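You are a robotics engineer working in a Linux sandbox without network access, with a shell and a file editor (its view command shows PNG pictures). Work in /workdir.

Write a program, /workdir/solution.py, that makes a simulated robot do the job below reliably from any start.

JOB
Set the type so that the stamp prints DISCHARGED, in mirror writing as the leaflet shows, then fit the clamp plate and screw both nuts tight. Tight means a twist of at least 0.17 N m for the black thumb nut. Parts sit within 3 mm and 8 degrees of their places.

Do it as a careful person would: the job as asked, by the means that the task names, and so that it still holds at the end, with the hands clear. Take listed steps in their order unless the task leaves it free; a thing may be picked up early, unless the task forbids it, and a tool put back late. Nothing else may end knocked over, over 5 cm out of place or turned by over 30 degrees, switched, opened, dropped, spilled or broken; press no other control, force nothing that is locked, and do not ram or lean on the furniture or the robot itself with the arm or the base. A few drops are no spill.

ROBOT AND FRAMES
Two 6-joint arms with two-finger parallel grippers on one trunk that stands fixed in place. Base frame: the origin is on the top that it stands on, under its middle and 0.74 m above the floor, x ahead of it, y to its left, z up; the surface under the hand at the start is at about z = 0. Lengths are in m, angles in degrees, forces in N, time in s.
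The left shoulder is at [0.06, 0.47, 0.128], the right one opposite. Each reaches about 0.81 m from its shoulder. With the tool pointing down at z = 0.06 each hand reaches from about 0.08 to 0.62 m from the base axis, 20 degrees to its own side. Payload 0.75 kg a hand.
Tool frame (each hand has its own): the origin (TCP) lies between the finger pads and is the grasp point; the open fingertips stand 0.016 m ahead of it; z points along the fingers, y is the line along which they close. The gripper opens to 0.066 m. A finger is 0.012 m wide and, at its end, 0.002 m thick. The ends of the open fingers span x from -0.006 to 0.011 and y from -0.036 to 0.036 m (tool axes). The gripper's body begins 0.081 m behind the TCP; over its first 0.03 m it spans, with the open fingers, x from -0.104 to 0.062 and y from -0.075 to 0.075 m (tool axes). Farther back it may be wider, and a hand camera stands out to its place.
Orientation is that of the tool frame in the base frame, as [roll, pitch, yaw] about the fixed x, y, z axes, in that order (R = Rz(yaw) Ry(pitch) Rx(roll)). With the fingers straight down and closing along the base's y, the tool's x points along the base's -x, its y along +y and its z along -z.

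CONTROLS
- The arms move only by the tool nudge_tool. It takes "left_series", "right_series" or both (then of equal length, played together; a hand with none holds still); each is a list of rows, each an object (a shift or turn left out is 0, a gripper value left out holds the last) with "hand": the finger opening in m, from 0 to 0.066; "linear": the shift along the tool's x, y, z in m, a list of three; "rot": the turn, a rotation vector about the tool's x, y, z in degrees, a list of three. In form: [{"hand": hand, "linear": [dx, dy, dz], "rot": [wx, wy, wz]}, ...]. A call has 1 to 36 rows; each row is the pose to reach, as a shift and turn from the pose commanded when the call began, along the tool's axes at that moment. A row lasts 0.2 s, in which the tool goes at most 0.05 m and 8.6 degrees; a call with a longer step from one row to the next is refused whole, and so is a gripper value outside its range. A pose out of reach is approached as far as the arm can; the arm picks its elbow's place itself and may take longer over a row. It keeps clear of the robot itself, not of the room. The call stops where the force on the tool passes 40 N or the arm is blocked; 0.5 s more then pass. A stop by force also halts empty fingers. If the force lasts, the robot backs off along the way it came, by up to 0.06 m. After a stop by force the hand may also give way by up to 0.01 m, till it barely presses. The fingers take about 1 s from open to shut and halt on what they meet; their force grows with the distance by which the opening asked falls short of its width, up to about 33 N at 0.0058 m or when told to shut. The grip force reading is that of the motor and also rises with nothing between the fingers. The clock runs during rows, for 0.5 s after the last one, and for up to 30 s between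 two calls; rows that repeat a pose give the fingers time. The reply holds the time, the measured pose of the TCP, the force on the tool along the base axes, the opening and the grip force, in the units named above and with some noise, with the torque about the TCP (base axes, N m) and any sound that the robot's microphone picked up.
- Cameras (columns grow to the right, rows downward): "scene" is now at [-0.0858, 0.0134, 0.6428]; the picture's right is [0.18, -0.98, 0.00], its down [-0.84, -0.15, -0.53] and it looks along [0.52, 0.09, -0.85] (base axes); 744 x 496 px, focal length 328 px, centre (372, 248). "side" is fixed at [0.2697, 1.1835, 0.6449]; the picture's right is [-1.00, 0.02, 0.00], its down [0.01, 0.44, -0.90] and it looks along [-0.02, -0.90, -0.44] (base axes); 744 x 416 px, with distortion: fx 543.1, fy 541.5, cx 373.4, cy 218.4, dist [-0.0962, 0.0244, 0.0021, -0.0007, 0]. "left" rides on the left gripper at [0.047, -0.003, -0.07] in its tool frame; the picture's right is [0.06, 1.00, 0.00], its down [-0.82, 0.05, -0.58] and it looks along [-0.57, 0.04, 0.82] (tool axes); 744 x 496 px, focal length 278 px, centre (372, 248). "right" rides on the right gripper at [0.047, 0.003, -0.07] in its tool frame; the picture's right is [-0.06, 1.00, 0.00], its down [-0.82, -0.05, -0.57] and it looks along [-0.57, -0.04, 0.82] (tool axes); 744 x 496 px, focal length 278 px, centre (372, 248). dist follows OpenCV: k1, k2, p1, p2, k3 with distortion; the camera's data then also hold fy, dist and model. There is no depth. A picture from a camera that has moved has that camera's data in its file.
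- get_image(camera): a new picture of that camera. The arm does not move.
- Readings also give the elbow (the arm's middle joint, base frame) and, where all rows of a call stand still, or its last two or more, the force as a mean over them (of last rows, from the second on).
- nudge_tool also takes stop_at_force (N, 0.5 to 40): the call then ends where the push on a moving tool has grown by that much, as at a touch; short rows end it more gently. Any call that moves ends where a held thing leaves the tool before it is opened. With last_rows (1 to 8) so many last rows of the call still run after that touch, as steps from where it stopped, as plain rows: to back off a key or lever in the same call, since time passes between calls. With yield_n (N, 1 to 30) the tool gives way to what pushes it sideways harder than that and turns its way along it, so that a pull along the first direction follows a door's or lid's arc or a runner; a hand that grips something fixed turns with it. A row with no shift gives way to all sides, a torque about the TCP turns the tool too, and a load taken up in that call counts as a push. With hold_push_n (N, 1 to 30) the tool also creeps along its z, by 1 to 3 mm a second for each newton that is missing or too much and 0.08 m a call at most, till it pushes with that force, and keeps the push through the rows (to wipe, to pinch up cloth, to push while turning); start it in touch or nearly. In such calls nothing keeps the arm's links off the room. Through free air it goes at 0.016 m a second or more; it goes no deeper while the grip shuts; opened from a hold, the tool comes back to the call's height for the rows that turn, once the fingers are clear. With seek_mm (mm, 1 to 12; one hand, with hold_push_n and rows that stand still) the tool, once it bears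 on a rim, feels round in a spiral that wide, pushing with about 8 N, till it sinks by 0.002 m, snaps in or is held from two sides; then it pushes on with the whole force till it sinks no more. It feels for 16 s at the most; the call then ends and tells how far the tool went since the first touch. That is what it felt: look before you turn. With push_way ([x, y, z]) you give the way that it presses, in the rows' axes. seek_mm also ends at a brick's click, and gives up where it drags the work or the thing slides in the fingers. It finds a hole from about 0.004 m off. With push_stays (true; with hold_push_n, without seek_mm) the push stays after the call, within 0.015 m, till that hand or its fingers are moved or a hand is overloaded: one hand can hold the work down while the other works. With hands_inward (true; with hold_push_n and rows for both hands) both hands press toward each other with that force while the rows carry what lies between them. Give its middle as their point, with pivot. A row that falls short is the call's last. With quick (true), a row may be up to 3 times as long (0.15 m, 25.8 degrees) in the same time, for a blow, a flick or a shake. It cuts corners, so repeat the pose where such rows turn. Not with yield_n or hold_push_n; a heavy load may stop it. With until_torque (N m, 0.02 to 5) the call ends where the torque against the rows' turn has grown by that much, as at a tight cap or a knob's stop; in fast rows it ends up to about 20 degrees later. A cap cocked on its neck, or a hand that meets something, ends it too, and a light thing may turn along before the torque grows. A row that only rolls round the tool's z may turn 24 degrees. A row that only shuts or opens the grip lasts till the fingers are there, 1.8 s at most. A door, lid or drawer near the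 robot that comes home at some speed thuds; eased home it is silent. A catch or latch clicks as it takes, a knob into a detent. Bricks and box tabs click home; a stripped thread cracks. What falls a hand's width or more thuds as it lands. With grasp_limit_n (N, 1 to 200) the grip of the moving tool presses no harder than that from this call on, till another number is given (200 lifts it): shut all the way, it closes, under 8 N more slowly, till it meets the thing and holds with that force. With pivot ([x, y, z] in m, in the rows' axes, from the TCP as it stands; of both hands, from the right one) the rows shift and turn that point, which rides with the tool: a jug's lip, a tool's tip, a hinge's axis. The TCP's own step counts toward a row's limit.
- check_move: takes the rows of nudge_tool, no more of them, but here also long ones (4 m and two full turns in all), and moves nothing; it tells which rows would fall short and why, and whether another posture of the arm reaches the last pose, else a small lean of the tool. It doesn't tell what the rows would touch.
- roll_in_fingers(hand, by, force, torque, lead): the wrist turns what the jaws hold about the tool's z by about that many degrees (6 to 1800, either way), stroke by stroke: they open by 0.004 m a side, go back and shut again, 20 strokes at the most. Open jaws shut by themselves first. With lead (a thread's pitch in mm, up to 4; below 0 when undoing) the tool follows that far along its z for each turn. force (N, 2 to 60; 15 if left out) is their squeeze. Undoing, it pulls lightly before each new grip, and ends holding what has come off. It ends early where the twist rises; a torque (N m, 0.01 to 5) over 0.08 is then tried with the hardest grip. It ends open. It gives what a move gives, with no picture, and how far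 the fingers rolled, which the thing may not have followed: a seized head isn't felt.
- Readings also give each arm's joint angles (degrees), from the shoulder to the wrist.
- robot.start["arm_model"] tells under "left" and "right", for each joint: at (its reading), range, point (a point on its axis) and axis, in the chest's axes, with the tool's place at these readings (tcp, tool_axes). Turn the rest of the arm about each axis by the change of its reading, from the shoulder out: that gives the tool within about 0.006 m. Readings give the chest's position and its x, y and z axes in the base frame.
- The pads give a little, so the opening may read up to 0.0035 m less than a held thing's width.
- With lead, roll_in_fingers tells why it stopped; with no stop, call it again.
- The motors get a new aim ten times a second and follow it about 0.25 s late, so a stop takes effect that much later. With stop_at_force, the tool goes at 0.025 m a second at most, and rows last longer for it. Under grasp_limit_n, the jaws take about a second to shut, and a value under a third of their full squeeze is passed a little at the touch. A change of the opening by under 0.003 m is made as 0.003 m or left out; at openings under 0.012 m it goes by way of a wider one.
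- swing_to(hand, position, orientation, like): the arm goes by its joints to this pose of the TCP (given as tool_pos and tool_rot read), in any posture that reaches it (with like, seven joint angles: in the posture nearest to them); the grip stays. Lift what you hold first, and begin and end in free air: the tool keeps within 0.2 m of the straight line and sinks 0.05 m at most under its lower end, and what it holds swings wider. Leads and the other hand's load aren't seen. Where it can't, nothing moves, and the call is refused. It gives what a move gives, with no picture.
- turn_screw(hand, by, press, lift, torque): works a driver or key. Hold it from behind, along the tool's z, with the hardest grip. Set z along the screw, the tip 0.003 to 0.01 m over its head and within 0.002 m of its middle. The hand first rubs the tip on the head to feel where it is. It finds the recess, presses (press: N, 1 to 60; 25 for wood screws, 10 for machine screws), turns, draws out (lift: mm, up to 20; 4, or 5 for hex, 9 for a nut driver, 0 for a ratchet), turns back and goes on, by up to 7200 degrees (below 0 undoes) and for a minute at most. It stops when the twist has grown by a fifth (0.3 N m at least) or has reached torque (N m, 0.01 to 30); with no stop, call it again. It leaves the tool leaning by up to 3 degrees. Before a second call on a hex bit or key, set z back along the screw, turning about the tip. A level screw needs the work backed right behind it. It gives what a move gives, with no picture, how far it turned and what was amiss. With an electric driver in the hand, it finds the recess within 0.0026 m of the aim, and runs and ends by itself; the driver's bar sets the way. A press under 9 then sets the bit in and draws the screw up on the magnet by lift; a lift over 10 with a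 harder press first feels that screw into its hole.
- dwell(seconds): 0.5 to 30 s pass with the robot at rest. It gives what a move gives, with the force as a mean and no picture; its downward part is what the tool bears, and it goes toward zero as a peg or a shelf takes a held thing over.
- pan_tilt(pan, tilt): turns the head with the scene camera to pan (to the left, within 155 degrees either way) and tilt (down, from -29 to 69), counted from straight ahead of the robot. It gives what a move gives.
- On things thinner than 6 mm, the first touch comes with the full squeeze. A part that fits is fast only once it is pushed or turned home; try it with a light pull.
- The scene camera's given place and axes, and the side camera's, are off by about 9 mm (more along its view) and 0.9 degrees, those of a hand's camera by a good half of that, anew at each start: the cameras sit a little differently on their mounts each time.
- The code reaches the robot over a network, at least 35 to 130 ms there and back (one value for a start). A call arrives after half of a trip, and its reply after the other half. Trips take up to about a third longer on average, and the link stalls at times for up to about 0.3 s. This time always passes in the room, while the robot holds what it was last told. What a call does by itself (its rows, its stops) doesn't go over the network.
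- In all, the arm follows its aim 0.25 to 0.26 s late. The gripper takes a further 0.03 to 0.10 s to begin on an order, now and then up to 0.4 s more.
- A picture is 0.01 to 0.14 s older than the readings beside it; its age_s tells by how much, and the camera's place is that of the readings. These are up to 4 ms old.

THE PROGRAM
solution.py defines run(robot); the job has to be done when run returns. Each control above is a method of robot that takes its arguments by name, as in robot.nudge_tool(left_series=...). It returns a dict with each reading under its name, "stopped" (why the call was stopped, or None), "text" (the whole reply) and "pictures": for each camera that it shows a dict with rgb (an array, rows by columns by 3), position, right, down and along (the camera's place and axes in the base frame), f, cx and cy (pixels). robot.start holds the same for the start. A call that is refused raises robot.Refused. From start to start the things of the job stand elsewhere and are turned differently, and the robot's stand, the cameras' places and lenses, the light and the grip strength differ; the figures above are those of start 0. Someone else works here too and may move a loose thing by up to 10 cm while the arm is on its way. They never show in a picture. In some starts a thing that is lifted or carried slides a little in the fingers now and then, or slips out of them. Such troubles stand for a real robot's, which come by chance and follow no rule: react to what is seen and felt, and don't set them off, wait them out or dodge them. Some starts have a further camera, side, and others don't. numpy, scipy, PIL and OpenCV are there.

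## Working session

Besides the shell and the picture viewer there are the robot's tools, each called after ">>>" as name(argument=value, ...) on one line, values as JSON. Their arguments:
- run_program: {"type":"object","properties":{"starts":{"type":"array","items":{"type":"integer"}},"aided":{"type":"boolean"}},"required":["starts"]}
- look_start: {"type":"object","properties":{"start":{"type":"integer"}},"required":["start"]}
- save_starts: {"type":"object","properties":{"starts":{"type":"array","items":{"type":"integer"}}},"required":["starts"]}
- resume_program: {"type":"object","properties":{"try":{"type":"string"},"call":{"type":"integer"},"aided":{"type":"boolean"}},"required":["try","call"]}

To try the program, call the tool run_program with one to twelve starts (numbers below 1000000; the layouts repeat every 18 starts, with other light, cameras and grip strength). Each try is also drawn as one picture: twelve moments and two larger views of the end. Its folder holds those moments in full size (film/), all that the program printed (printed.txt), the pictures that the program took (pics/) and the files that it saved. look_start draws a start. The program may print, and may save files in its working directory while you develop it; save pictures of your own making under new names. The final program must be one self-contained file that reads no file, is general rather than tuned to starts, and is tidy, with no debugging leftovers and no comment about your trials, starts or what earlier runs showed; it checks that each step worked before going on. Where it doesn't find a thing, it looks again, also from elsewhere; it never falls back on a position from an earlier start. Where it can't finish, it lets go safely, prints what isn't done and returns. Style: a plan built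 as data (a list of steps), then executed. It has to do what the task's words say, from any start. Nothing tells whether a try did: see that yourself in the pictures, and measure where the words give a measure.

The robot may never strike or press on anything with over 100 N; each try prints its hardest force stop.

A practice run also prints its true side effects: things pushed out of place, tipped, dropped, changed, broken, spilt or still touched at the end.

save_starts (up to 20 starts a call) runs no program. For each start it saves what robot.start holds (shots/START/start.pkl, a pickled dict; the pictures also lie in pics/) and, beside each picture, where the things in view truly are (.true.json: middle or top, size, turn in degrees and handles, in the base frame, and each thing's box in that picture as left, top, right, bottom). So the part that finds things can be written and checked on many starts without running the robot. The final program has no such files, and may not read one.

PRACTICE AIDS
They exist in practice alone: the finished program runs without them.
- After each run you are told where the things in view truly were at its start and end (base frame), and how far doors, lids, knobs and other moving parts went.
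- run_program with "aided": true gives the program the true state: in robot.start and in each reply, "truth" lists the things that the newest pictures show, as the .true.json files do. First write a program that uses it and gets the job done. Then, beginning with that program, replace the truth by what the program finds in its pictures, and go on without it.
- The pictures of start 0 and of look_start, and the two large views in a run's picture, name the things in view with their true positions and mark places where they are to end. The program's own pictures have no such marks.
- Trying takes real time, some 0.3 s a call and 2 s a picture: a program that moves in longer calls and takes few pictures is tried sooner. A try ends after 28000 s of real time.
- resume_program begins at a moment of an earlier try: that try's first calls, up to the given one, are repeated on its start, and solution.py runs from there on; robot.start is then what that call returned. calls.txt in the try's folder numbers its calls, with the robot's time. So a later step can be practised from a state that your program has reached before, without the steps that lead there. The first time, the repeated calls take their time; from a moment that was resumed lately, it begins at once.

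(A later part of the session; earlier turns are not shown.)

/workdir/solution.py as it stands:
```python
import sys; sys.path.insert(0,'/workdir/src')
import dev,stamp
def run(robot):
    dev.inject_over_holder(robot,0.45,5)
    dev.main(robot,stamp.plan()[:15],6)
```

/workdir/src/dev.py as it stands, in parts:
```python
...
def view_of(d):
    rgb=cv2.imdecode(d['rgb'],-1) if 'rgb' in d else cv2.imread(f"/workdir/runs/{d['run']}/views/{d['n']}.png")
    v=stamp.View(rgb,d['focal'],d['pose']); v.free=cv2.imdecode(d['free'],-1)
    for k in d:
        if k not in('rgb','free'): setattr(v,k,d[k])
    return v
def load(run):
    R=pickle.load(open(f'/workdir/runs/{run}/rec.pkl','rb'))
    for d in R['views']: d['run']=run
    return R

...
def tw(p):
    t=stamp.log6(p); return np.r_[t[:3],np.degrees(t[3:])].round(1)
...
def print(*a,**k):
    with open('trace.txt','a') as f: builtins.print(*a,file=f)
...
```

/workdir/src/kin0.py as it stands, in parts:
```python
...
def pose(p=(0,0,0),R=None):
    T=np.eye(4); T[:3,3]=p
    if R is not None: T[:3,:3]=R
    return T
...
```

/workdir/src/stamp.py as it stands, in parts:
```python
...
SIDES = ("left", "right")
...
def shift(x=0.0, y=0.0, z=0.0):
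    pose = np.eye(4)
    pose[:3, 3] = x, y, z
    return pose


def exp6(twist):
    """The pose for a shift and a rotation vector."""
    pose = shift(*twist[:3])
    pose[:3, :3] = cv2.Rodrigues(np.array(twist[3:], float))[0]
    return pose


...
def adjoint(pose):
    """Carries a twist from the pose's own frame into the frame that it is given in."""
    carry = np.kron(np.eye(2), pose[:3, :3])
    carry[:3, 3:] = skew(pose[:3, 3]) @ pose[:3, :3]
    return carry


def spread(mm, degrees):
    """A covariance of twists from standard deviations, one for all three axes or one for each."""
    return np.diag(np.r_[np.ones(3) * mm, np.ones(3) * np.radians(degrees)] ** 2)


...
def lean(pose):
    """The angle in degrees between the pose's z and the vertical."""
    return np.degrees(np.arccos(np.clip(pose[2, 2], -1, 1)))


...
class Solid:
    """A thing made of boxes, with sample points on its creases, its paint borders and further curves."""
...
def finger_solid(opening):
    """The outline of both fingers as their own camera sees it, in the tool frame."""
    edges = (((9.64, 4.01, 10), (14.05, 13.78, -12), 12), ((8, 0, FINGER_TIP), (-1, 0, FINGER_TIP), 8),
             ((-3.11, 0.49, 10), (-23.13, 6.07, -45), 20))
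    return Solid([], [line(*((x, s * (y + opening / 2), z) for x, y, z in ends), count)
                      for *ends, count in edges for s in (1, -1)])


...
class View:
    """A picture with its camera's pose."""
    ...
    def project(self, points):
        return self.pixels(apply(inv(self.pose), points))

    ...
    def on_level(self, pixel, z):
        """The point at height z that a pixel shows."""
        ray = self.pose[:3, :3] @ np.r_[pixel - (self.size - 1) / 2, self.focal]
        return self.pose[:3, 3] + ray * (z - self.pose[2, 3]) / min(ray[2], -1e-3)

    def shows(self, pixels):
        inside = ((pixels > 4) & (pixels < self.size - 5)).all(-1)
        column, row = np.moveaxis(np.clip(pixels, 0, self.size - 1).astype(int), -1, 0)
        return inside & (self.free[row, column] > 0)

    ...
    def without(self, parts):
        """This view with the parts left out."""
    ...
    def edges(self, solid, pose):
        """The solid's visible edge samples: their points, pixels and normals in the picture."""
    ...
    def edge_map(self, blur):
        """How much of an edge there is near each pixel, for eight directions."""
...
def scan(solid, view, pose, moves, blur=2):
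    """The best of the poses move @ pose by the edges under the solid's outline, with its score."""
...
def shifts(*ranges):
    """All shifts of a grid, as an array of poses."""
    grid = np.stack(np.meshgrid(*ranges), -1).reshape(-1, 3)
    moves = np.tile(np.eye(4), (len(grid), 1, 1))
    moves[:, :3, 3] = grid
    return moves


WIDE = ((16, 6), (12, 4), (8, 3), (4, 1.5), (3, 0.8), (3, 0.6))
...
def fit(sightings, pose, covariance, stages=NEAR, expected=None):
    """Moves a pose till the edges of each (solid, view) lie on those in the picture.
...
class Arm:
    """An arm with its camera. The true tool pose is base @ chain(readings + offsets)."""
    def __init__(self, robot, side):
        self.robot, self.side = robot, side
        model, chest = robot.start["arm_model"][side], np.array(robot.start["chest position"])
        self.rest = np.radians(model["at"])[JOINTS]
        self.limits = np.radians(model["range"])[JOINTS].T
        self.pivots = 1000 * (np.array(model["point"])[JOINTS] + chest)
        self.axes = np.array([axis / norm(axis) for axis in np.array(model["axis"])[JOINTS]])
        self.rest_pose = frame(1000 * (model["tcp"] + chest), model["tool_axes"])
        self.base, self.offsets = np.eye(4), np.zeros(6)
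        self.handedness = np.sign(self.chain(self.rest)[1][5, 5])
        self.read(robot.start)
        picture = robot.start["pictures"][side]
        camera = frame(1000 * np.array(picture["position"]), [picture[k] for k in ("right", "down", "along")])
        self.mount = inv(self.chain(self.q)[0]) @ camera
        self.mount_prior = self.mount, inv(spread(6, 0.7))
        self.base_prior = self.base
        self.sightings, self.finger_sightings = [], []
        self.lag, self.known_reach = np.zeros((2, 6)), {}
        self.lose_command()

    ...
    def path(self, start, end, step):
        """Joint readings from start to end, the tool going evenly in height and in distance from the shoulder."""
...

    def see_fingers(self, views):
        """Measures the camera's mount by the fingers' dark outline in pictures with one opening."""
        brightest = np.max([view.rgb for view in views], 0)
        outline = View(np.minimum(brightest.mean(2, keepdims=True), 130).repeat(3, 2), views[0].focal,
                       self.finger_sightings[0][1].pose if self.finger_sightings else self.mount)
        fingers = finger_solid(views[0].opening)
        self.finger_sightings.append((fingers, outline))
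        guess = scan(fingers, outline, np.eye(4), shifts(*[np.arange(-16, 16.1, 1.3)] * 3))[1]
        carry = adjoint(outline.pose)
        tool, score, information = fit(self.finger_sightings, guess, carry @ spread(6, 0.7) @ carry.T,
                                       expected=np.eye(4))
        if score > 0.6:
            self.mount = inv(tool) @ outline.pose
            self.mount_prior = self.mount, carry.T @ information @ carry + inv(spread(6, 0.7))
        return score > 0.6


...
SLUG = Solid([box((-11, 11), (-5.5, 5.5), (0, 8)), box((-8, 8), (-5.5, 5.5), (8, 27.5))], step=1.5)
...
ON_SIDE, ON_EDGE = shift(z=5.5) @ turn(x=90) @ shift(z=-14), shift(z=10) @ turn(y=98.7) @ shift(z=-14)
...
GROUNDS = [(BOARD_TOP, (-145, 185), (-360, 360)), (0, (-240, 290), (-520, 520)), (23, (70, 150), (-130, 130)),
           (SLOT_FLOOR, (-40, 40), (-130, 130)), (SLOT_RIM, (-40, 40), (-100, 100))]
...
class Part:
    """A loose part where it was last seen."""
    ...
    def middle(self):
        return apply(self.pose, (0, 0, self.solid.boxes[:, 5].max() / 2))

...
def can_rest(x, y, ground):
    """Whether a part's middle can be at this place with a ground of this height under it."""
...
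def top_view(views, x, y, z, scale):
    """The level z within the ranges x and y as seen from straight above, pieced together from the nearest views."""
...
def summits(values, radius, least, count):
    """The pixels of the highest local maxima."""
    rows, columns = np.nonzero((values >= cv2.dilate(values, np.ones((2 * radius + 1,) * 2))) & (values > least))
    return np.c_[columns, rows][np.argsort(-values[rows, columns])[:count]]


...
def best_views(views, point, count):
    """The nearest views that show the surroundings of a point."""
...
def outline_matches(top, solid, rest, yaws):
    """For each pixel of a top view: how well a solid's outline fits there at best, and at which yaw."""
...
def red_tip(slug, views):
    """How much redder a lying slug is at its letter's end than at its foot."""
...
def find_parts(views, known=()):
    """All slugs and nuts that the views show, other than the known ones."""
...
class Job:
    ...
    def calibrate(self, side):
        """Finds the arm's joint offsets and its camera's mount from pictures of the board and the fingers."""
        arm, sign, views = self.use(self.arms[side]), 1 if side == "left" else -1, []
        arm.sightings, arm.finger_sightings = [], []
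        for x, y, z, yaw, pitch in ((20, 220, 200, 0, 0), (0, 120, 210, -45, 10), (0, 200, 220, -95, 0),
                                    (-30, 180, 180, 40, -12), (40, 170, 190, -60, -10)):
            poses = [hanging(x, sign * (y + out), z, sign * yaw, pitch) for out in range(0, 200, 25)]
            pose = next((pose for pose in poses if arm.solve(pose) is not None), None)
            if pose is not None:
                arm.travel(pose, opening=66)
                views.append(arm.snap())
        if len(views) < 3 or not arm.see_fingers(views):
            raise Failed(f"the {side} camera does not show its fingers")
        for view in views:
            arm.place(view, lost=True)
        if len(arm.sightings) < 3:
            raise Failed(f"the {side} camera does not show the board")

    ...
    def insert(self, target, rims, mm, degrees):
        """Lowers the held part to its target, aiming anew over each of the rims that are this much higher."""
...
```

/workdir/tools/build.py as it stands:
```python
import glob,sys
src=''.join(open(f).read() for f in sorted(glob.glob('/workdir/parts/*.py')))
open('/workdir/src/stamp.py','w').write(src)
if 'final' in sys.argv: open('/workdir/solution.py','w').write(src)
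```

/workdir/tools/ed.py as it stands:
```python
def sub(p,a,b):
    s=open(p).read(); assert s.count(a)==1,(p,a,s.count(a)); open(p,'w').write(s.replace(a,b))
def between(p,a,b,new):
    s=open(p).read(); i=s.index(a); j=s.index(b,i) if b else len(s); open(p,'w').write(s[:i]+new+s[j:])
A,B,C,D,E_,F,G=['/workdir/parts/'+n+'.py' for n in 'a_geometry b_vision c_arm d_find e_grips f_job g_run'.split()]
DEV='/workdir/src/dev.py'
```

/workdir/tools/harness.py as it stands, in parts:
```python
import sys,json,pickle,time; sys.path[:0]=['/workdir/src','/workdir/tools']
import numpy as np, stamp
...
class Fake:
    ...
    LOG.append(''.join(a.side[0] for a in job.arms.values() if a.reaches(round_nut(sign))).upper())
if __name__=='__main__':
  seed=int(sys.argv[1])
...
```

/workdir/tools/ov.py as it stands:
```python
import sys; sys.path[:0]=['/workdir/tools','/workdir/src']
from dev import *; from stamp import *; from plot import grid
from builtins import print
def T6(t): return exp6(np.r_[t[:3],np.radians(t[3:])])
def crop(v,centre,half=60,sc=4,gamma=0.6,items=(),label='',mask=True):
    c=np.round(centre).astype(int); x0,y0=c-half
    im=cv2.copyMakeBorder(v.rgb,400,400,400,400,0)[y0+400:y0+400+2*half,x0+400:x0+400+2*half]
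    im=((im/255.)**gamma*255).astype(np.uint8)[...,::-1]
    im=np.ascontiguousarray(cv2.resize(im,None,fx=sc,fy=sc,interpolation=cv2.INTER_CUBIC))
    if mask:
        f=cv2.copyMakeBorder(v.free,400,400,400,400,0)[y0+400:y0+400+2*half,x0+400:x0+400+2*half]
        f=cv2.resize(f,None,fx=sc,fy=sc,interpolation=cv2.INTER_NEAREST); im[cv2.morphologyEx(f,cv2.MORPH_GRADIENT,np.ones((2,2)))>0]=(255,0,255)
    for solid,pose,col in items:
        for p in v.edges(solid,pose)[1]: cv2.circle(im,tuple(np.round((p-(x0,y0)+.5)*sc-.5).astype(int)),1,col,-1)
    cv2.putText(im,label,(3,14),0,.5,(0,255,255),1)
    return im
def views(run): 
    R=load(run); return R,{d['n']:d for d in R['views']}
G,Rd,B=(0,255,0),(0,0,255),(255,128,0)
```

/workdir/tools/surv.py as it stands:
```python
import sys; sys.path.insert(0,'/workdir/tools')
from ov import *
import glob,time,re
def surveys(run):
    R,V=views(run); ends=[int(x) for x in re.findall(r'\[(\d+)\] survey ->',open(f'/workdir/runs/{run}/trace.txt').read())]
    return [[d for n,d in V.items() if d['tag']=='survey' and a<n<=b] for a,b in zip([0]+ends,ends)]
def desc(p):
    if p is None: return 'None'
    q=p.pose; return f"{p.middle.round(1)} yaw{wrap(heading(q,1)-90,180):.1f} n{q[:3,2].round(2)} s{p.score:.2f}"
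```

View /workdir/v/f245.png

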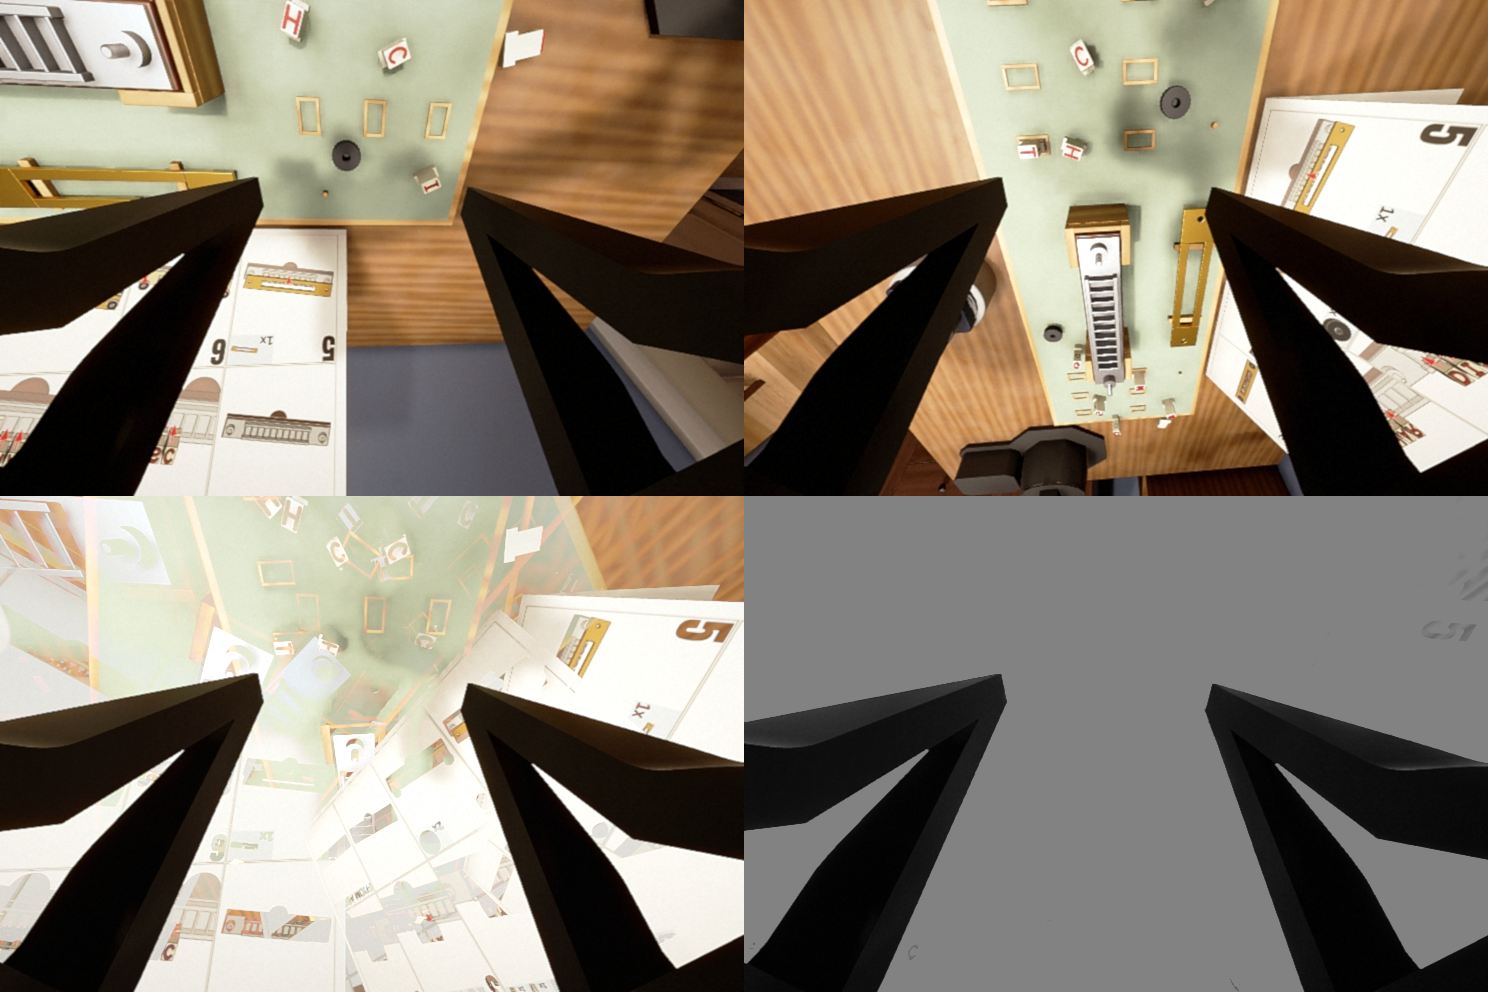

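```bash
cd /workdir && export OMP_NUM_THREADS=1 && cat > /tmp/t9.py <<'E'
import sys; sys.path[:0]=['/workdir/src','/workdir/tools']
import dev,stamp,cv2,numpy as np,pickle,glob
from stamp import *
from builtins import print
run='037_start245'
R=dev.load(run); V=[dev.view_of(d) for d in R['views'][:5]]
job=pickle.load(open(glob.glob(f'/workdir/runs/{run}/state_*.pkl')[0],'rb')); mount=job.arms['left'].mount
print(mount.round(2),V[0].focal)
b=np.max([v.rgb for v in V],0)
outline=View(np.minimum(b.mean(2,keepdims=True),130).repeat(3,2),V[0].focal,mount)
fingers=finger_solid(V[0].opening)
for rng in (16,28):
    s,guess=scan(fingers,outline,np.eye(4),shifts(*[np.arange(-rng,rng+.1,1.3)]*3))
    carry=adjoint(outline.pose)
    tool,score,_=fit([(fingers,outline)],guess,carry@spread(6,.7)@carry.T,expected=np.eye(4))
    print(rng,s,guess[:3,3],score,dev.tw(tool), dev.tw(inv(mount)@inv(tool)@mount))
E
python /tmp/t9.py; python - <<'E'
import glob,pickle,sys; sys.path.insert(0,'/workdir/src')
import numpy as np,stamp
np.set_printoptions(precision=1,suppress=True,linewidth=200)
D=[]
for run in sorted(glob.glob('/workdir/runs/0[23]*')):
    fs=glob.glob(run+'/state_*.pkl')
    if not fs or not glob.glob(run+'/views/8.png'): continue
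    try: job=pickle.load(open(fs[0],'rb')); R=pickle.load(open(run+'/rec.pkl','rb'))
    except Exception as e: continue
    for s,a in job.arms.items():
        nom=np.array([47,-3 if s=='left' else 3,-70]); D.append(a.mount[:3,:3].T@(a.mount[:3,3]-nom))
D=np.array(D); print(len(D),D.mean(0),D.std(0),D.min(0),D.max(0)); print(np.sort(D[:,2]))
E
```

```text
[[  0.06  -0.82  -0.57  47.33]
 [  1.     0.05   0.04  -2.69]
 [ -0.    -0.57   0.82 -69.59]
 [  0.     0.     0.     1.  ]] 277.8
16 0.21582504 [ 3.5 -0.4  3.5] 0.5593584242183969 [ 4.1 -1.2  1.8  0.4  0.   0. ] [ 0.5  4.4  1.  -0.   0.3  0.2]
28 0.25380006 [ 5.8 -2.  -3.3] 0.853845786595002 [ 5.4 -2.7 -2.4  0.6  0.2 -0.4] [ 2.   2.9  5.1 -0.2  0.2  0.6]
84 [-0.8 -0.4  0.1] [2.8 2.7 6. ] [ -9.7  -8.  -12.8] [ 4.9  5.8 13.6]
[-12.8 -12.4 -12.3 -12.  -11.8 -11.6 -10.1  -9.7  -7.6  -7.6  -7.2  -6.9  -6.8  -6.7  -5.4  -5.3  -4.9  -4.8  -4.8  -4.5  -4.5  -4.4  -3.9  -3.4  -3.1  -3.   -2.8  -2.3  -1.7  -1.5  -1.4  -1.4  -1.2
  -1.1  -0.9  -0.    0.    0.1   0.2   0.3   0.6   1.    1.1   1.4   1.5   2.    2.1   2.1   2.1   2.5   2.7   2.8   3.1   3.3   3.5   3.6   3.6   3.9   3.9   4.    4.1   4.4   4.5   4.8   4.9   5.1
   5.3   5.4   5.5   5.7   5.9   6.5   6.6   6.7   6.7   6.7   7.4   8.    8.1   8.2   8.7   8.9   9.4  13.6]
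```

```bash
cd /workdir && export OMP_NUM_THREADS=1 && python - <<'E'
import sys; sys.path.insert(0,'tools')
from ed import *
between(C,'    def see_fingers(self','',"""    def see_fingers(self, views):
        \"\"\"Measures the camera's mount by the fingers' dark outline in pictures with one opening.\"\"\"
        brightest = np.max([view.rgb for view in views], 0)
        outline = View(np.minimum(brightest.mean(2, keepdims=True), 130).repeat(3, 2), views[0].focal, self.mount)
        fingers, across = finger_solid(views[0].opening), np.arange(-16, 16.1, 0.6)
        guesses = [scan(fingers, outline, np.eye(4), self.mount @ shifts(across, across, depth) @ inv(self.mount))[1]
                   for depth in range(-27, 28, 3)]
        carry = adjoint(self.mount)
        fits = [fit([(fingers, outline)], guess, carry @ spread(6, 0.7) @ carry.T, WIDE, np.eye(4)) for guess in guesses]
        tool, score, information = max(fits, key=lambda found: found[1])
        if score > 0.6:
            self.mount = inv(tool) @ self.mount
            self.mount_prior = self.mount, carry.T @ information @ carry + inv(spread(6, 0.7))
        return score > 0.6
""")
sub(C,"self.sightings, self.finger_sightings = [], []","self.sightings = []")
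sub(F,"        arm.sightings, arm.finger_sightings = [], []\n","        arm.sightings = []\n")
E
grep -n finger_sightings parts/*.py; python tools/build.py; cat > /tmp/t10.py <<'E'
import sys; sys.path[:0]=['/workdir/src','/workdir/tools']
import dev,stamp,cv2,numpy as np,pickle,glob,types,time
from stamp import *
from builtins import print
from harness import Fake
st=pickle.load(open('/workdir/shots/0/start.pkl','rb')); NOM={s:Arm(Fake(st),s).mount for s in SIDES}
rng=np.random.default_rng(0); SC=[]; _fit=stamp.fit
def spy(*a,**k):
    r=_fit(*a,**k); SC.append(r[1]); return r
stamp.fit=spy
seen=set(); out=[]
for run in sorted(glob.glob('/workdir/runs/0[23]*'))[::-1]:
    name=run.split('/')[-1]
    if name[4:] in seen or not glob.glob(run+'/views/8.png'): continue
    seen.add(name[4:]); R=dev.load(name); fs=glob.glob(run+'/state_*.pkl'); job=pickle.load(open(fs[0],'rb')) if fs else None
    for side in SIDES:
        V=[dev.view_of(d) for d in R['views'] if d['side']==side and d['tag']=='calibrate'][:5]
        if len(V)<3: continue
        res=[]
        for k in range(3):
            a=types.SimpleNamespace(mount=NOM[side]@(exp6(np.r_[rng.normal(0,(2,2,4)),np.radians(rng.normal(0,.4,3))]) if k else np.eye(4))); SC.clear()
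            ok=Arm.see_fingers(a,V); res.append((ok,max(SC),np.mean(np.array(SC)>max(SC)-.03),norm((inv(a.mount)-inv(job.arms[side].mount))[:3,3])))
        res=np.array(res); out.append(res)
        if res[:,1].min()<.78 or res[:,3].max()>1.5: print(name,side,res[:,1:].round(2).tolist())
out=np.array(out); print(len(out),out[...,0].mean(),out[...,1].min(),np.median(out[...,1]),out[...,2].min(),np.percentile(out[...,3],[50,90,99]))
E
time python /tmp/t10.py
```

```text
037_start245 left [[0.85, 0.95, 6.51], [0.85, 0.84, 6.52], [0.85, 0.37, 6.56]]
77 1.0 0.8285888756663778 0.8573923382579398 0.21052631578947367 [0.14 0.42 4.76]
real	2m16.106s
user	1m56.321s
sys	0m1.061s
```

```bash
cd /workdir && sed -i 's/        if score > 0.6:\n            self.mount/X/; s/return score > 0.6$/return score > 0.7/; s/        if score > 0.6:$/        if score > 0.7:/' parts/c_arm.py && tail -6 parts/c_arm.py && python tools/build.py; grep -v "allows\|settle\|   read\|^    <" runs/037_start225/trace.txt | cut -c1-135 | awk '/DROP/{n++} n>=1' | grep -v "see_holder\|recover\|survey ->\|^==" | sed -n '1,62p'
```

```text
        fits = [fit([(fingers, outline)], guess, carry @ spread(6, 0.7) @ carry.T, WIDE, np.eye(4)) for guess in guesses]
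        tool, score, information = max(fits, key=lambda found: found[1])
        if score > 0.7:
            self.mount = inv(tool) @ self.mount
            self.mount_prior = self.mount, carry.T @ information @ carry + inv(spread(6, 0.7))
        return score > 0.7
!! DROP slug D at [  1. -61. 115.] w0
!! set letter 1, D: the right arm did not get through: forced
[101] fetch <slug D [  89.5 -222.1   24. ] hd-11 ln0 s0.97> [P[  0.  -60.7  72. ]h0l0]
 [104] take <grip right ax0 op26.0 <slug D [  89.5 -222.1   24. ] hd-11 ln0 s0.97> held [  0.3   0.1  33.2 127.2 127.2  -0.3]>
  [108] see_resting -> <slug D [  89.3 -222.    24. ] hd-11 ln0 s0.69><view n108 s0.80>
  [110] see_resting -> <slug D [  89.2 -222.1   23.9] hd-11 ln0 s0.66><view n110 s0.78>
  [114] lower -> -1.6  F[ 0.2 -0.1  2. ] err[-0.1 -0.1 -1.6]
 [118] take -> [  -0.9   -0.1   33.7 -126.9 -126.9    0.8] s0.49
[118] fetch -> P[  0.  -60.7  72. ]h0l0
[121] still_held -> True [  -0.9   -0.1   33.7 -126.9 -126.9    0.8] s0.43 w14.8 <view n121 s0.72>
[123] still_held -> True [  -0.9    0.    33.7 -127.  -126.9    1. ] s0.48 w14.8 <view n123 s0.73>
[132] lower -> 15.8  F[ 0.2 -0.3 22.8] err[ 1.1  5.5 15.8]
[135] still_held -> True [  -1.5   -0.1   33.6 -127.1 -127.     0.6] s0.39 w14.8 <view n135 s0.72>
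[144] lower -> 15.0  F[ 1.8  2.  23.9] err[ 0.8  3.8 15. ]
[146] seek -> True [  4.  -51.3 125.1] []
[149] still_held -> True [  -1.5   -0.1   33.6 -127.1 -127.     0.6] s0.35 w14.8 <view n149 s0.72>
[158] lower -> 14.7  F[ 1.9  1.2 21.4] err[ 0.8  3.6 14.7]
[161] still_held -> True [  -1.8   -0.1   33.6 -127.2 -127.1    0.3] s0.35 w14.8 <view n161 s0.72>
[170] lower -> 14.2  F[ 2.5  1.3 22.3] err[ 1.2  4.2 14.2]
[172] seek -> True [  3.1 -50.3 124.1] []
[179] study_held -> [ -7.4   0.   29.2 118.  117.8  18.3] s0.39 w14.8 
[182] still_held -> True [ -7.3   0.   29.3 118.  117.8  18.3] s0.53 w14.8 <view n182 s0.73>
[184] still_held -> True [ -7.2   0.   29.3 117.9 117.8  18.4] s0.36 w15.0 <view n184 s0.73>
[193] lower -> 16.0  F[-1.1 -0.2 19.3] err[ 0.5  5.7 16. ]
[197] still_held -> False [ -7.2   0.   29.3 117.9 117.8  18.4] s0.36 w14.8 <view n197 s0.74>
[203] study_held -> [-11.3   0.   26.2 108.3 108.2  32.8] s0.46 w14.8 
[206] still_held -> True [-11.1  -0.   26.3 108.5 108.4  32.5] s0.56 w14.8 <view n206 s0.74>
[208] still_held -> True [-10.7   0.   26.5 108.6 108.5  32.3] s0.59 w14.8 <view n208 s0.72>
[217] lower -> 15.9  F[-1.5 -4.3 19.7] err[ 2.1  4.9 15.9]
[219] seek -> True [  5.4 -58.3 121.6] []
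[223] still_held -> True [ -9.8   0.1  26.8 108.9 108.9  31.8] s0.53 w14.8 <view n223 s0.74>
[225] still_held -> True [ -9.6   0.1  26.9 109.  109.   31.6] s0.57 w14.8 <view n225 s0.70>
[234] lower -> 16.3  F[ 0.  -4.4 21.6] err[ 2.4  4.2 16.3]
!! set letter 1, D: a slug does not go into its place
 [237] put_down P[ -85. -135.   10.]h30l0
  [240] still_held -> True [ -9.6   0.1  26.9 109.  109.1  31.4] s0.58 w14.8 <view n240 s0.74>
  [242] still_held -> True [ -9.5   0.1  26.9 109.  109.1  31.4] s0.54 w14.8 <view n242 s0.79>
   [243] lower -> 1.5 STOP F[ 0.  -2.   4.9] err[-1.  -2.2  1.5]
  [243] touch -> -0.5
!! set letter 1, D: a slug is not where it was
[279] fetch <slug D [ -88.6 -148.1   24.2] hd31 ln0 s1.00> [P[  0.  -60.7  72. ]h0l0]
 [282] take <grip right ax0 op26.0 <slug D [ -88.6 -148.1   24.2] hd31 ln0 s1.00> held [   0.4   -0.    33.2 -127.2 -127.2    0.1]>
  [285] see_resting -> <slug D [ -88.6 -147.9   24.1] hd31 ln0 s0.70><view n285 s0.72>
  [287] see_resting -> <slug D [ -88.5 -148.    24. ] hd31 ln0 s0.66><view n287 s0.74>
  [289] lower -> -3.7  F[-0.2 -0.   0.7] err[ 2.  -2.7 -3.7]
 [294] take -> [ -0.3  -0.   33.2 127.2 127.2   0.3] s0.49
[294] fetch -> P[  0.  -60.7  72. ]h0l0
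!! DROP slug D at [  1. -61. 126.] w0
!! set letter 1, D: the right arm did not get through: forced
[330] fetch <slug None [ 49.7 -64.6  15.5] hd-97 ln90 s0.70> []
 [333] take <grip right ax0 op26.0 <slug None [ 49.7 -64.6  15.5] hd-97 ln90 s0.70> held [-16.1  -0.    6.  -54.5  54.2 -77.9]>
  [336] see_resting -> <slug None [ 49.4 -64.3  15.4] hd-96 ln90 s0.75><view n336 s0.63>
  [338] see_resting -> <slug None [ 49.6 -63.9  15.5] hd-96 ln90 s0.68><view n338 s0.55>
  [343] lower -> -1.1  F[0.1 0.2 3.2] err[ 0.7 -1.6 -1.1]
 [347] take -> [-16.7  -0.    7.1 -53.7  53.6 -77.9] s0.70
 [347] put_down P[  95.  -226.    15.5]h0l90
  [350] still_held -> True [-16.7  -0.1   7.  -53.6  53.6 -77.9] s0.53 w14.8 <view n350 s0.78>
  [352] still_held -> True [-16.7  -0.1   7.  -53.5  53.5 -78. ] s0.51 w14.8 <view n352 s0.79>
   [353] lower -> 2.4  F[-1.1 -2.1  9.9] err[-1.1 -1.9  2.4]
  [353] touch -> 0.4
  [357] see_resting -> <slug None [  91.1 -242.8   15.6] hd0 ln90 s0.78><view n357 s0.79>
 [359] take <grip right ax0 op26.0 <slug None [  91.1 -242.8   15.6] hd0 ln90 s0.78> held [ 16.7   0.   22.7 -92.8 -92.8  50.4]>
```

```bash
cd /workdir && export OMP_NUM_THREADS=1 && cat > /tmp/t11.py <<'E'
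import sys; sys.path.insert(0,'/workdir/tools')
from surv import *
rows=[]
for run,p,k in (('037_start218',(79,-51,20),-2),('037_start227',(-130,19,16),-2),('037_start225',(-5,-61,87),1),('037_start225',(114,-48,26),-1)):
    S=surveys(run); vs=[view_of(d) for d in S[k]]; p=np.array(p,float); tiles=[]
    vs=sorted([v for v in vs if v.shows(v.project(p[None]))[0]],key=lambda v:norm(v.pose[:3,3]-p))[:4]
    for v in vs:
        c=v.project(p[None])[0]; tiles.append(cv2.resize(cv2.getRectSubPix(v.rgb,(100,70),tuple(map(float,c))),(300,210),interpolation=cv2.INTER_CUBIC))
    rows.append(np.hstack(tiles+[np.zeros((210,300,3),np.uint8)]*(4-len(tiles))))
cv2.imwrite('/workdir/v/stray.png',np.vstack(rows)[...,::-1])
E
python /tmp/t11.py
```

```text
(no output)
```

View /workdir/v/stray.png

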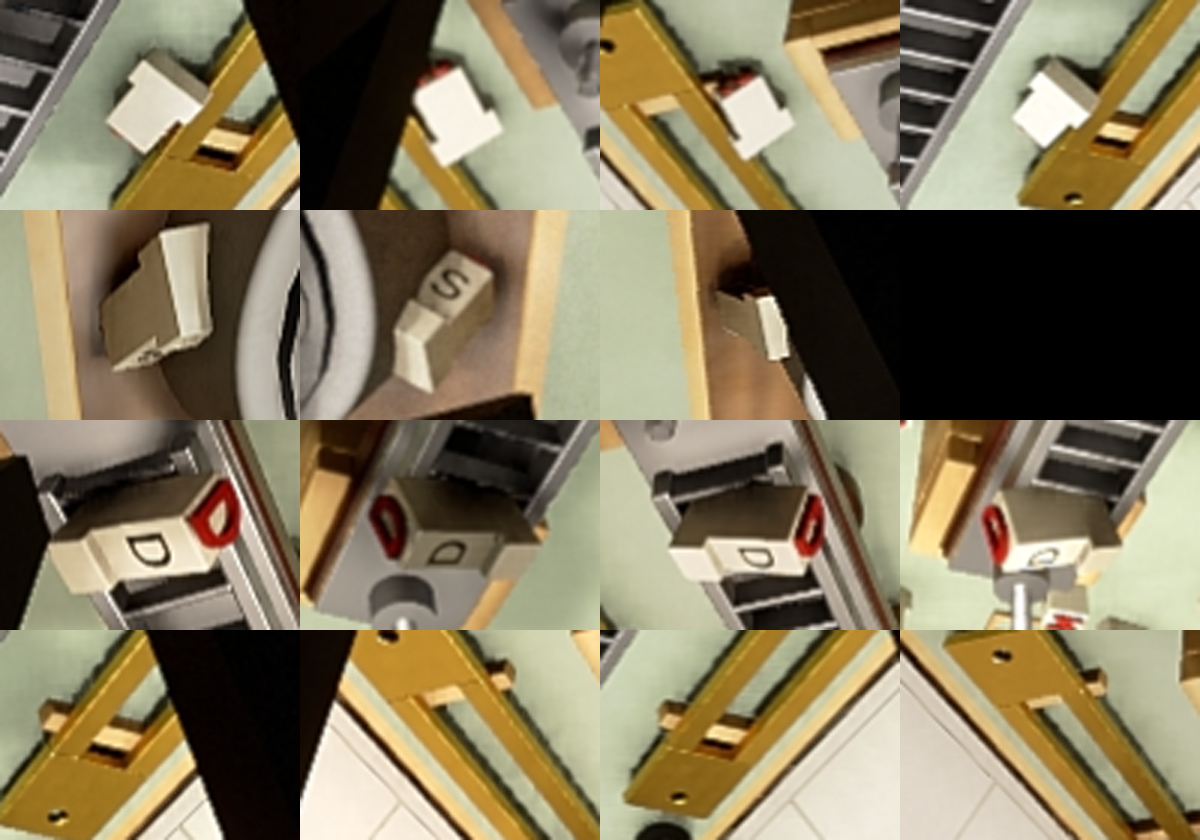

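```bash
cd /workdir && export OMP_NUM_THREADS=1 && cat > /tmp/t12.py <<'E'
import sys; sys.path.insert(0,'/workdir/tools')
from surv import *
import stamp
def edge_scores(solid, view, pose, moves, blur=2):
    points, _, normals = view.edges(solid, pose)
    if len(points) < 10: return np.full(len(moves),-1.0)
    some = slice(None, None, 1 + len(points) // 100)
    direction = np.round(np.arctan2(normals[some, 1], normals[some, 0]) / np.pi * 8).astype(int) % 8
    to_camera = (inv(view.pose) @ moves @ pose).astype(np.float32)
    local = points[some].astype(np.float32) @ to_camera[:, :3, :3].transpose(0, 2, 1) + to_camera[:, None, :3, 3]
    pixels = np.clip(view.pixels(local) + 0.5, 0, view.size - 1).astype(int)
    return view.edge_map(blur)[direction, pixels[..., 1], pixels[..., 0]].mean(1)
def cands(views,ground,rest,height):
    level,x,y=ground
    top=top_view(views,x,y,level+height,1)
    m,t=outline_matches(top,SLUG,rest,range(0,360,10))
    return [(m[p[1],p[0]],top.on_level(p,level+height),t[p[1],p[0]]) for p in summits(m,6,0.05,400)]
CASES=[('037_start218',(79,-51,20),k) for k in (-1,-2,-3,-4)]+[('037_start227',(-130,19,16),k) for k in (-2,-3,-4)]+[('037_start225',(-5,-61,87),k) for k in (1,2)]
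if __name__=='__main__':
  for run,p,k in CASES:
    S=surveys(run); vs=[view_of(d) for d in S[k]]; known=find_parts(vs); vs=[v.without(known) for v in vs]
    out=''
    for g in GROUNDS:
        for rest,h in ((ON_SIDE,11),(ON_EDGE,18)):
            C=[c for c in cands(vs,g,rest,h) if can_rest(*c[1][:2],g[0]) and all(norm(c[1][:2]-q.middle[:2])>18 for q in known)]
            r=next((f'{g[0]:.0f}/{h}:#{i}({c[0]:.2f},d{norm(c[1][:2]-p[:2]):.0f}) ' for i,c in enumerate(C) if norm(c[1][:2]-p[:2])<10),'')
            out+=r
    # red
    print(run,k,len(known),out)
E
python /tmp/t12.py
```

```text
037_start218 -1 13 10/11:#8(0.21,d3) 10/18:#13(0.19,d3) 23/11:#18(0.16,d5) 23/18:#28(0.13,d3) 
037_start218 -2 12 10/11:#19(0.16,d4) 10/18:#76(0.12,d3) 23/11:#28(0.12,d9) 23/18:#77(0.05,d2) 
037_start218 -3 12 10/11:#0(0.27,d2) 10/18:#88(0.13,d7) 23/11:#5(0.17,d6) 23/18:#39(0.12,d7) 
037_start218 -4 12 10/11:#7(0.21,d3) 10/18:#16(0.18,d4) 23/11:#25(0.16,d5) 23/18:#26(0.13,d3) 
037_start227 -2 12 0/11:#1(0.19,d4) 0/18:#79(0.11,d5) 
037_start227 -3 12 0/11:#20(0.16,d6) 0/18:#19(0.14,d4) 
037_start227 -4 11 0/11:#0(0.21,d6) 0/18:#81(0.11,d6) 
037_start225 1 13 10/11:#88(0.11,d4) 10/18:#96(0.11,d9) 72/11:#8(0.13,d9) 72/18:#0(0.17,d6) 80/11:#5(0.14,d8) 80/18:#1(0.17,d7) 
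037_start225 2 12 10/11:#80(0.12,d9) 10/18:#88(0.12,d4) 72/11:#18(0.11,d5) 72/18:#28(0.10,d7) 80/11:#7(0.14,d8) 80/18:#15(0.10,d8) 
```

```bash
cd /workdir && export OMP_NUM_THREADS=1 && cat > /tmp/t13.py <<'E'
import sys; sys.path[:0]=['/workdir/tools','/tmp']
from t12 import *
ROUGH=Solid(SLUG.boxes,step=4.0)
def merits(views,poses,blur):
    total=np.zeros(len(poses),np.float32); P=np.float32(ROUGH.points); T=np.float32(ROUGH.tangents)
    for view in views:
        c=np.float32(inv(view.pose)@poses); Rt=c[:,:3,:3].transpose(0,2,1)
        px=view.pixels(P@Rt+c[:,None,:3,3]); al=view.pixels((P+T)@Rt+c[:,None,:3,3])-px
        eye=-(c[:,None,:3,3]@c[:,:3,:3]); q=(P+0.004*eye)[:,:,None]
        vis=~((q>ROUGH.boxes[:,:3])&(q<ROUGH.boxes[:,3:6])).all(3).any(2)
        d=np.round(np.arctan2(-al[...,0],al[...,1])/np.pi*8).astype(int)%8
        px=np.clip(px+.5,0,view.size-1).astype(int)
        total+=(view.edge_map(blur)[d,px[...,1],px[...,0]]*vis).sum(1)/vis.sum(1)
    return total/len(views)
def jolts(rng,n,mm,deg):
    m=np.tile(np.eye(4),(n,1,1)); m[:,:3,:3]=Rotation.from_rotvec(rng.normal(0,deg,(n,3)),degrees=True).as_matrix(); m[:,:3,3]=rng.normal(0,mm,(n,3))
    return shift(z=14)@m@shift(z=-14)
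def search(vs,place,rng,N=3000):
    views=best_views(vs,place,3)
    if len(views)<2: return None
    poses=shift(*place)@shift(z=-14)@jolts(rng,N,4,200)
    for scale in np.geomspace(1,.15,7):
        poses=poses[np.argsort(-merits(views,poses,2))[:30]]
        poses=np.vstack([poses,(poses[:,None]@jolts(rng,20,2.5*scale,12*scale)).reshape(-1,4,4)])
    m=merits(views,poses,2); p=Part('slug',poses[m.argmax()])
    c=adjoint(shift(z=14))
    p.pose,p.score,_=fit([(SLUG,v) for v in best_views(vs,place,5)],p.pose,c@spread(2,6)@c.T,((5,2),(3,1),(3,.6)))
    p.m=m.max(); p.red=red_tip(p,vs); return p
if __name__=='__main__':
  print(len(ROUGH.points))
  for run,p,k in CASES[int(sys.argv[1])::2]:
    t0=time.process_time(); rng=np.random.default_rng(0)
    S=surveys(run); vs=[view_of(d) for d in S[k]]; known=[q for q in find_parts(vs) if norm(q.middle[:2]-p[:2])>15]; vs=[v.without(known) for v in vs]
    F=[]
    for g,n in zip(GROUNDS,(25,25,6,0,10)):
        C=[c for c in cands(vs,g,ON_SIDE,11) if can_rest(*c[1][:2],g[0]) and all(norm(c[1][:2]-q.middle[:2])>18 for q in known)][:n]
        F+=[search(vs,c[1]-(0,0,2),rng) for c in C]
    F=sorted(filter(None,F),key=lambda f:-f.m)
    print(run,k,f'{time.process_time()-t0:.0f}s',' | '.join(f"{'*' if norm(f.middle-p)<7 else ''}{f.middle.round().astype(int).tolist()} ln{lean(f.pose):.0f} m{f.m:.2f} s{f.score:.2f} r{f.red:.2f}" for f in F[:3]),[i for i,f in enumerate(F) if norm(f.middle-p)<7],flush=True)
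E
(python /tmp/t13.py 0 > /tmp/o1.txt 2>&1 &) ; python /tmp/t13.py 1 > /tmp/o2.txt 2>&1; sleep 45; cat /tmp/o1.txt /tmp/o2.txt
```

```text
62
037_start218 -1 31s [98, -95, 12] ln164 m0.26 s0.42 r0.00 | [-225, 379, 12] ln110 m0.26 s0.35 r0.15 | [-218, 368, 16] ln108 m0.25 s0.35 r0.15 [15]
037_start218 -3 31s [-236, -444, 7] ln94 m0.25 s0.41 r-0.02 | [99, 98, 19] ln132 m0.25 s0.27 r0.00 | [93, 98, 33] ln148 m0.23 s0.29 r0.00 [16, 19]
037_start227 -2 30s [172, 198, 7] ln131 m0.23 s0.35 r0.12 | [145, 92, 15] ln118 m0.23 s0.49 r0.00 | [-55, 288, 10] ln110 m0.22 s0.50 r0.00 []
037_start227 -4 32s [97, 34, 17] ln90 m0.31 s0.37 r0.00 | [98, -9, 5] ln47 m0.30 s0.40 r0.00 | [97, -92, 22] ln131 m0.26 s0.38 r0.00 [29]
037_start225 2 31s [126, -18, 16] ln91 m0.30 s0.40 r0.00 | [97, -38, 16] ln79 m0.29 s0.37 r0.00 | [98, -95, 13] ln162 m0.27 s0.41 r0.00 [48]
62
037_start218 -2 29s [-173, -28, 13] ln148 m0.24 s0.36 r0.02 | [145, -101, 15] ln119 m0.24 s0.40 r0.00 | [-179, -29, 4] ln134 m0.22 s0.37 r0.01 [3]
037_start218 -4 32s [127, 26, 12] ln135 m0.32 s0.44 r0.00 | [126, 29, 15] ln17 m0.28 s0.37 r0.00 | [-223, 377, 13] ln110 m0.26 s0.35 r0.12 [23]
037_start227 -3 31s [-232, 449, 5] ln108 m0.24 s0.39 r0.02 | [123, -13, 22] ln147 m0.24 s0.46 r0.00 | [-11, -57, 82] ln93 m0.24 s0.60 r0.00 []
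037_start225 1 31s [140, -83, 20] ln132 m0.24 s0.44 r0.00 | [-54, -180, 10] ln95 m0.23 s0.46 r0.00 | [103, 94, 17] ln136 m0.22 s0.29 r0.00 [21]
```

```bash
cd /workdir; ls; wc -l parts/*.py src/stamp.py; awk 'length>120{print FILENAME": "FNR": "length}' parts/*.py
```

```text
parts
pics
runs
shots
solution.py
src
start0
tools
v
   103 parts/a_geometry.py
   261 parts/b_vision.py
   391 parts/c_arm.py
   377 parts/d_find.py
   123 parts/e_grips.py
   575 parts/f_job.py
    39 parts/g_run.py
  1869 src/stamp.py
  3738 total
parts/c_arm.py: 386: 121
```

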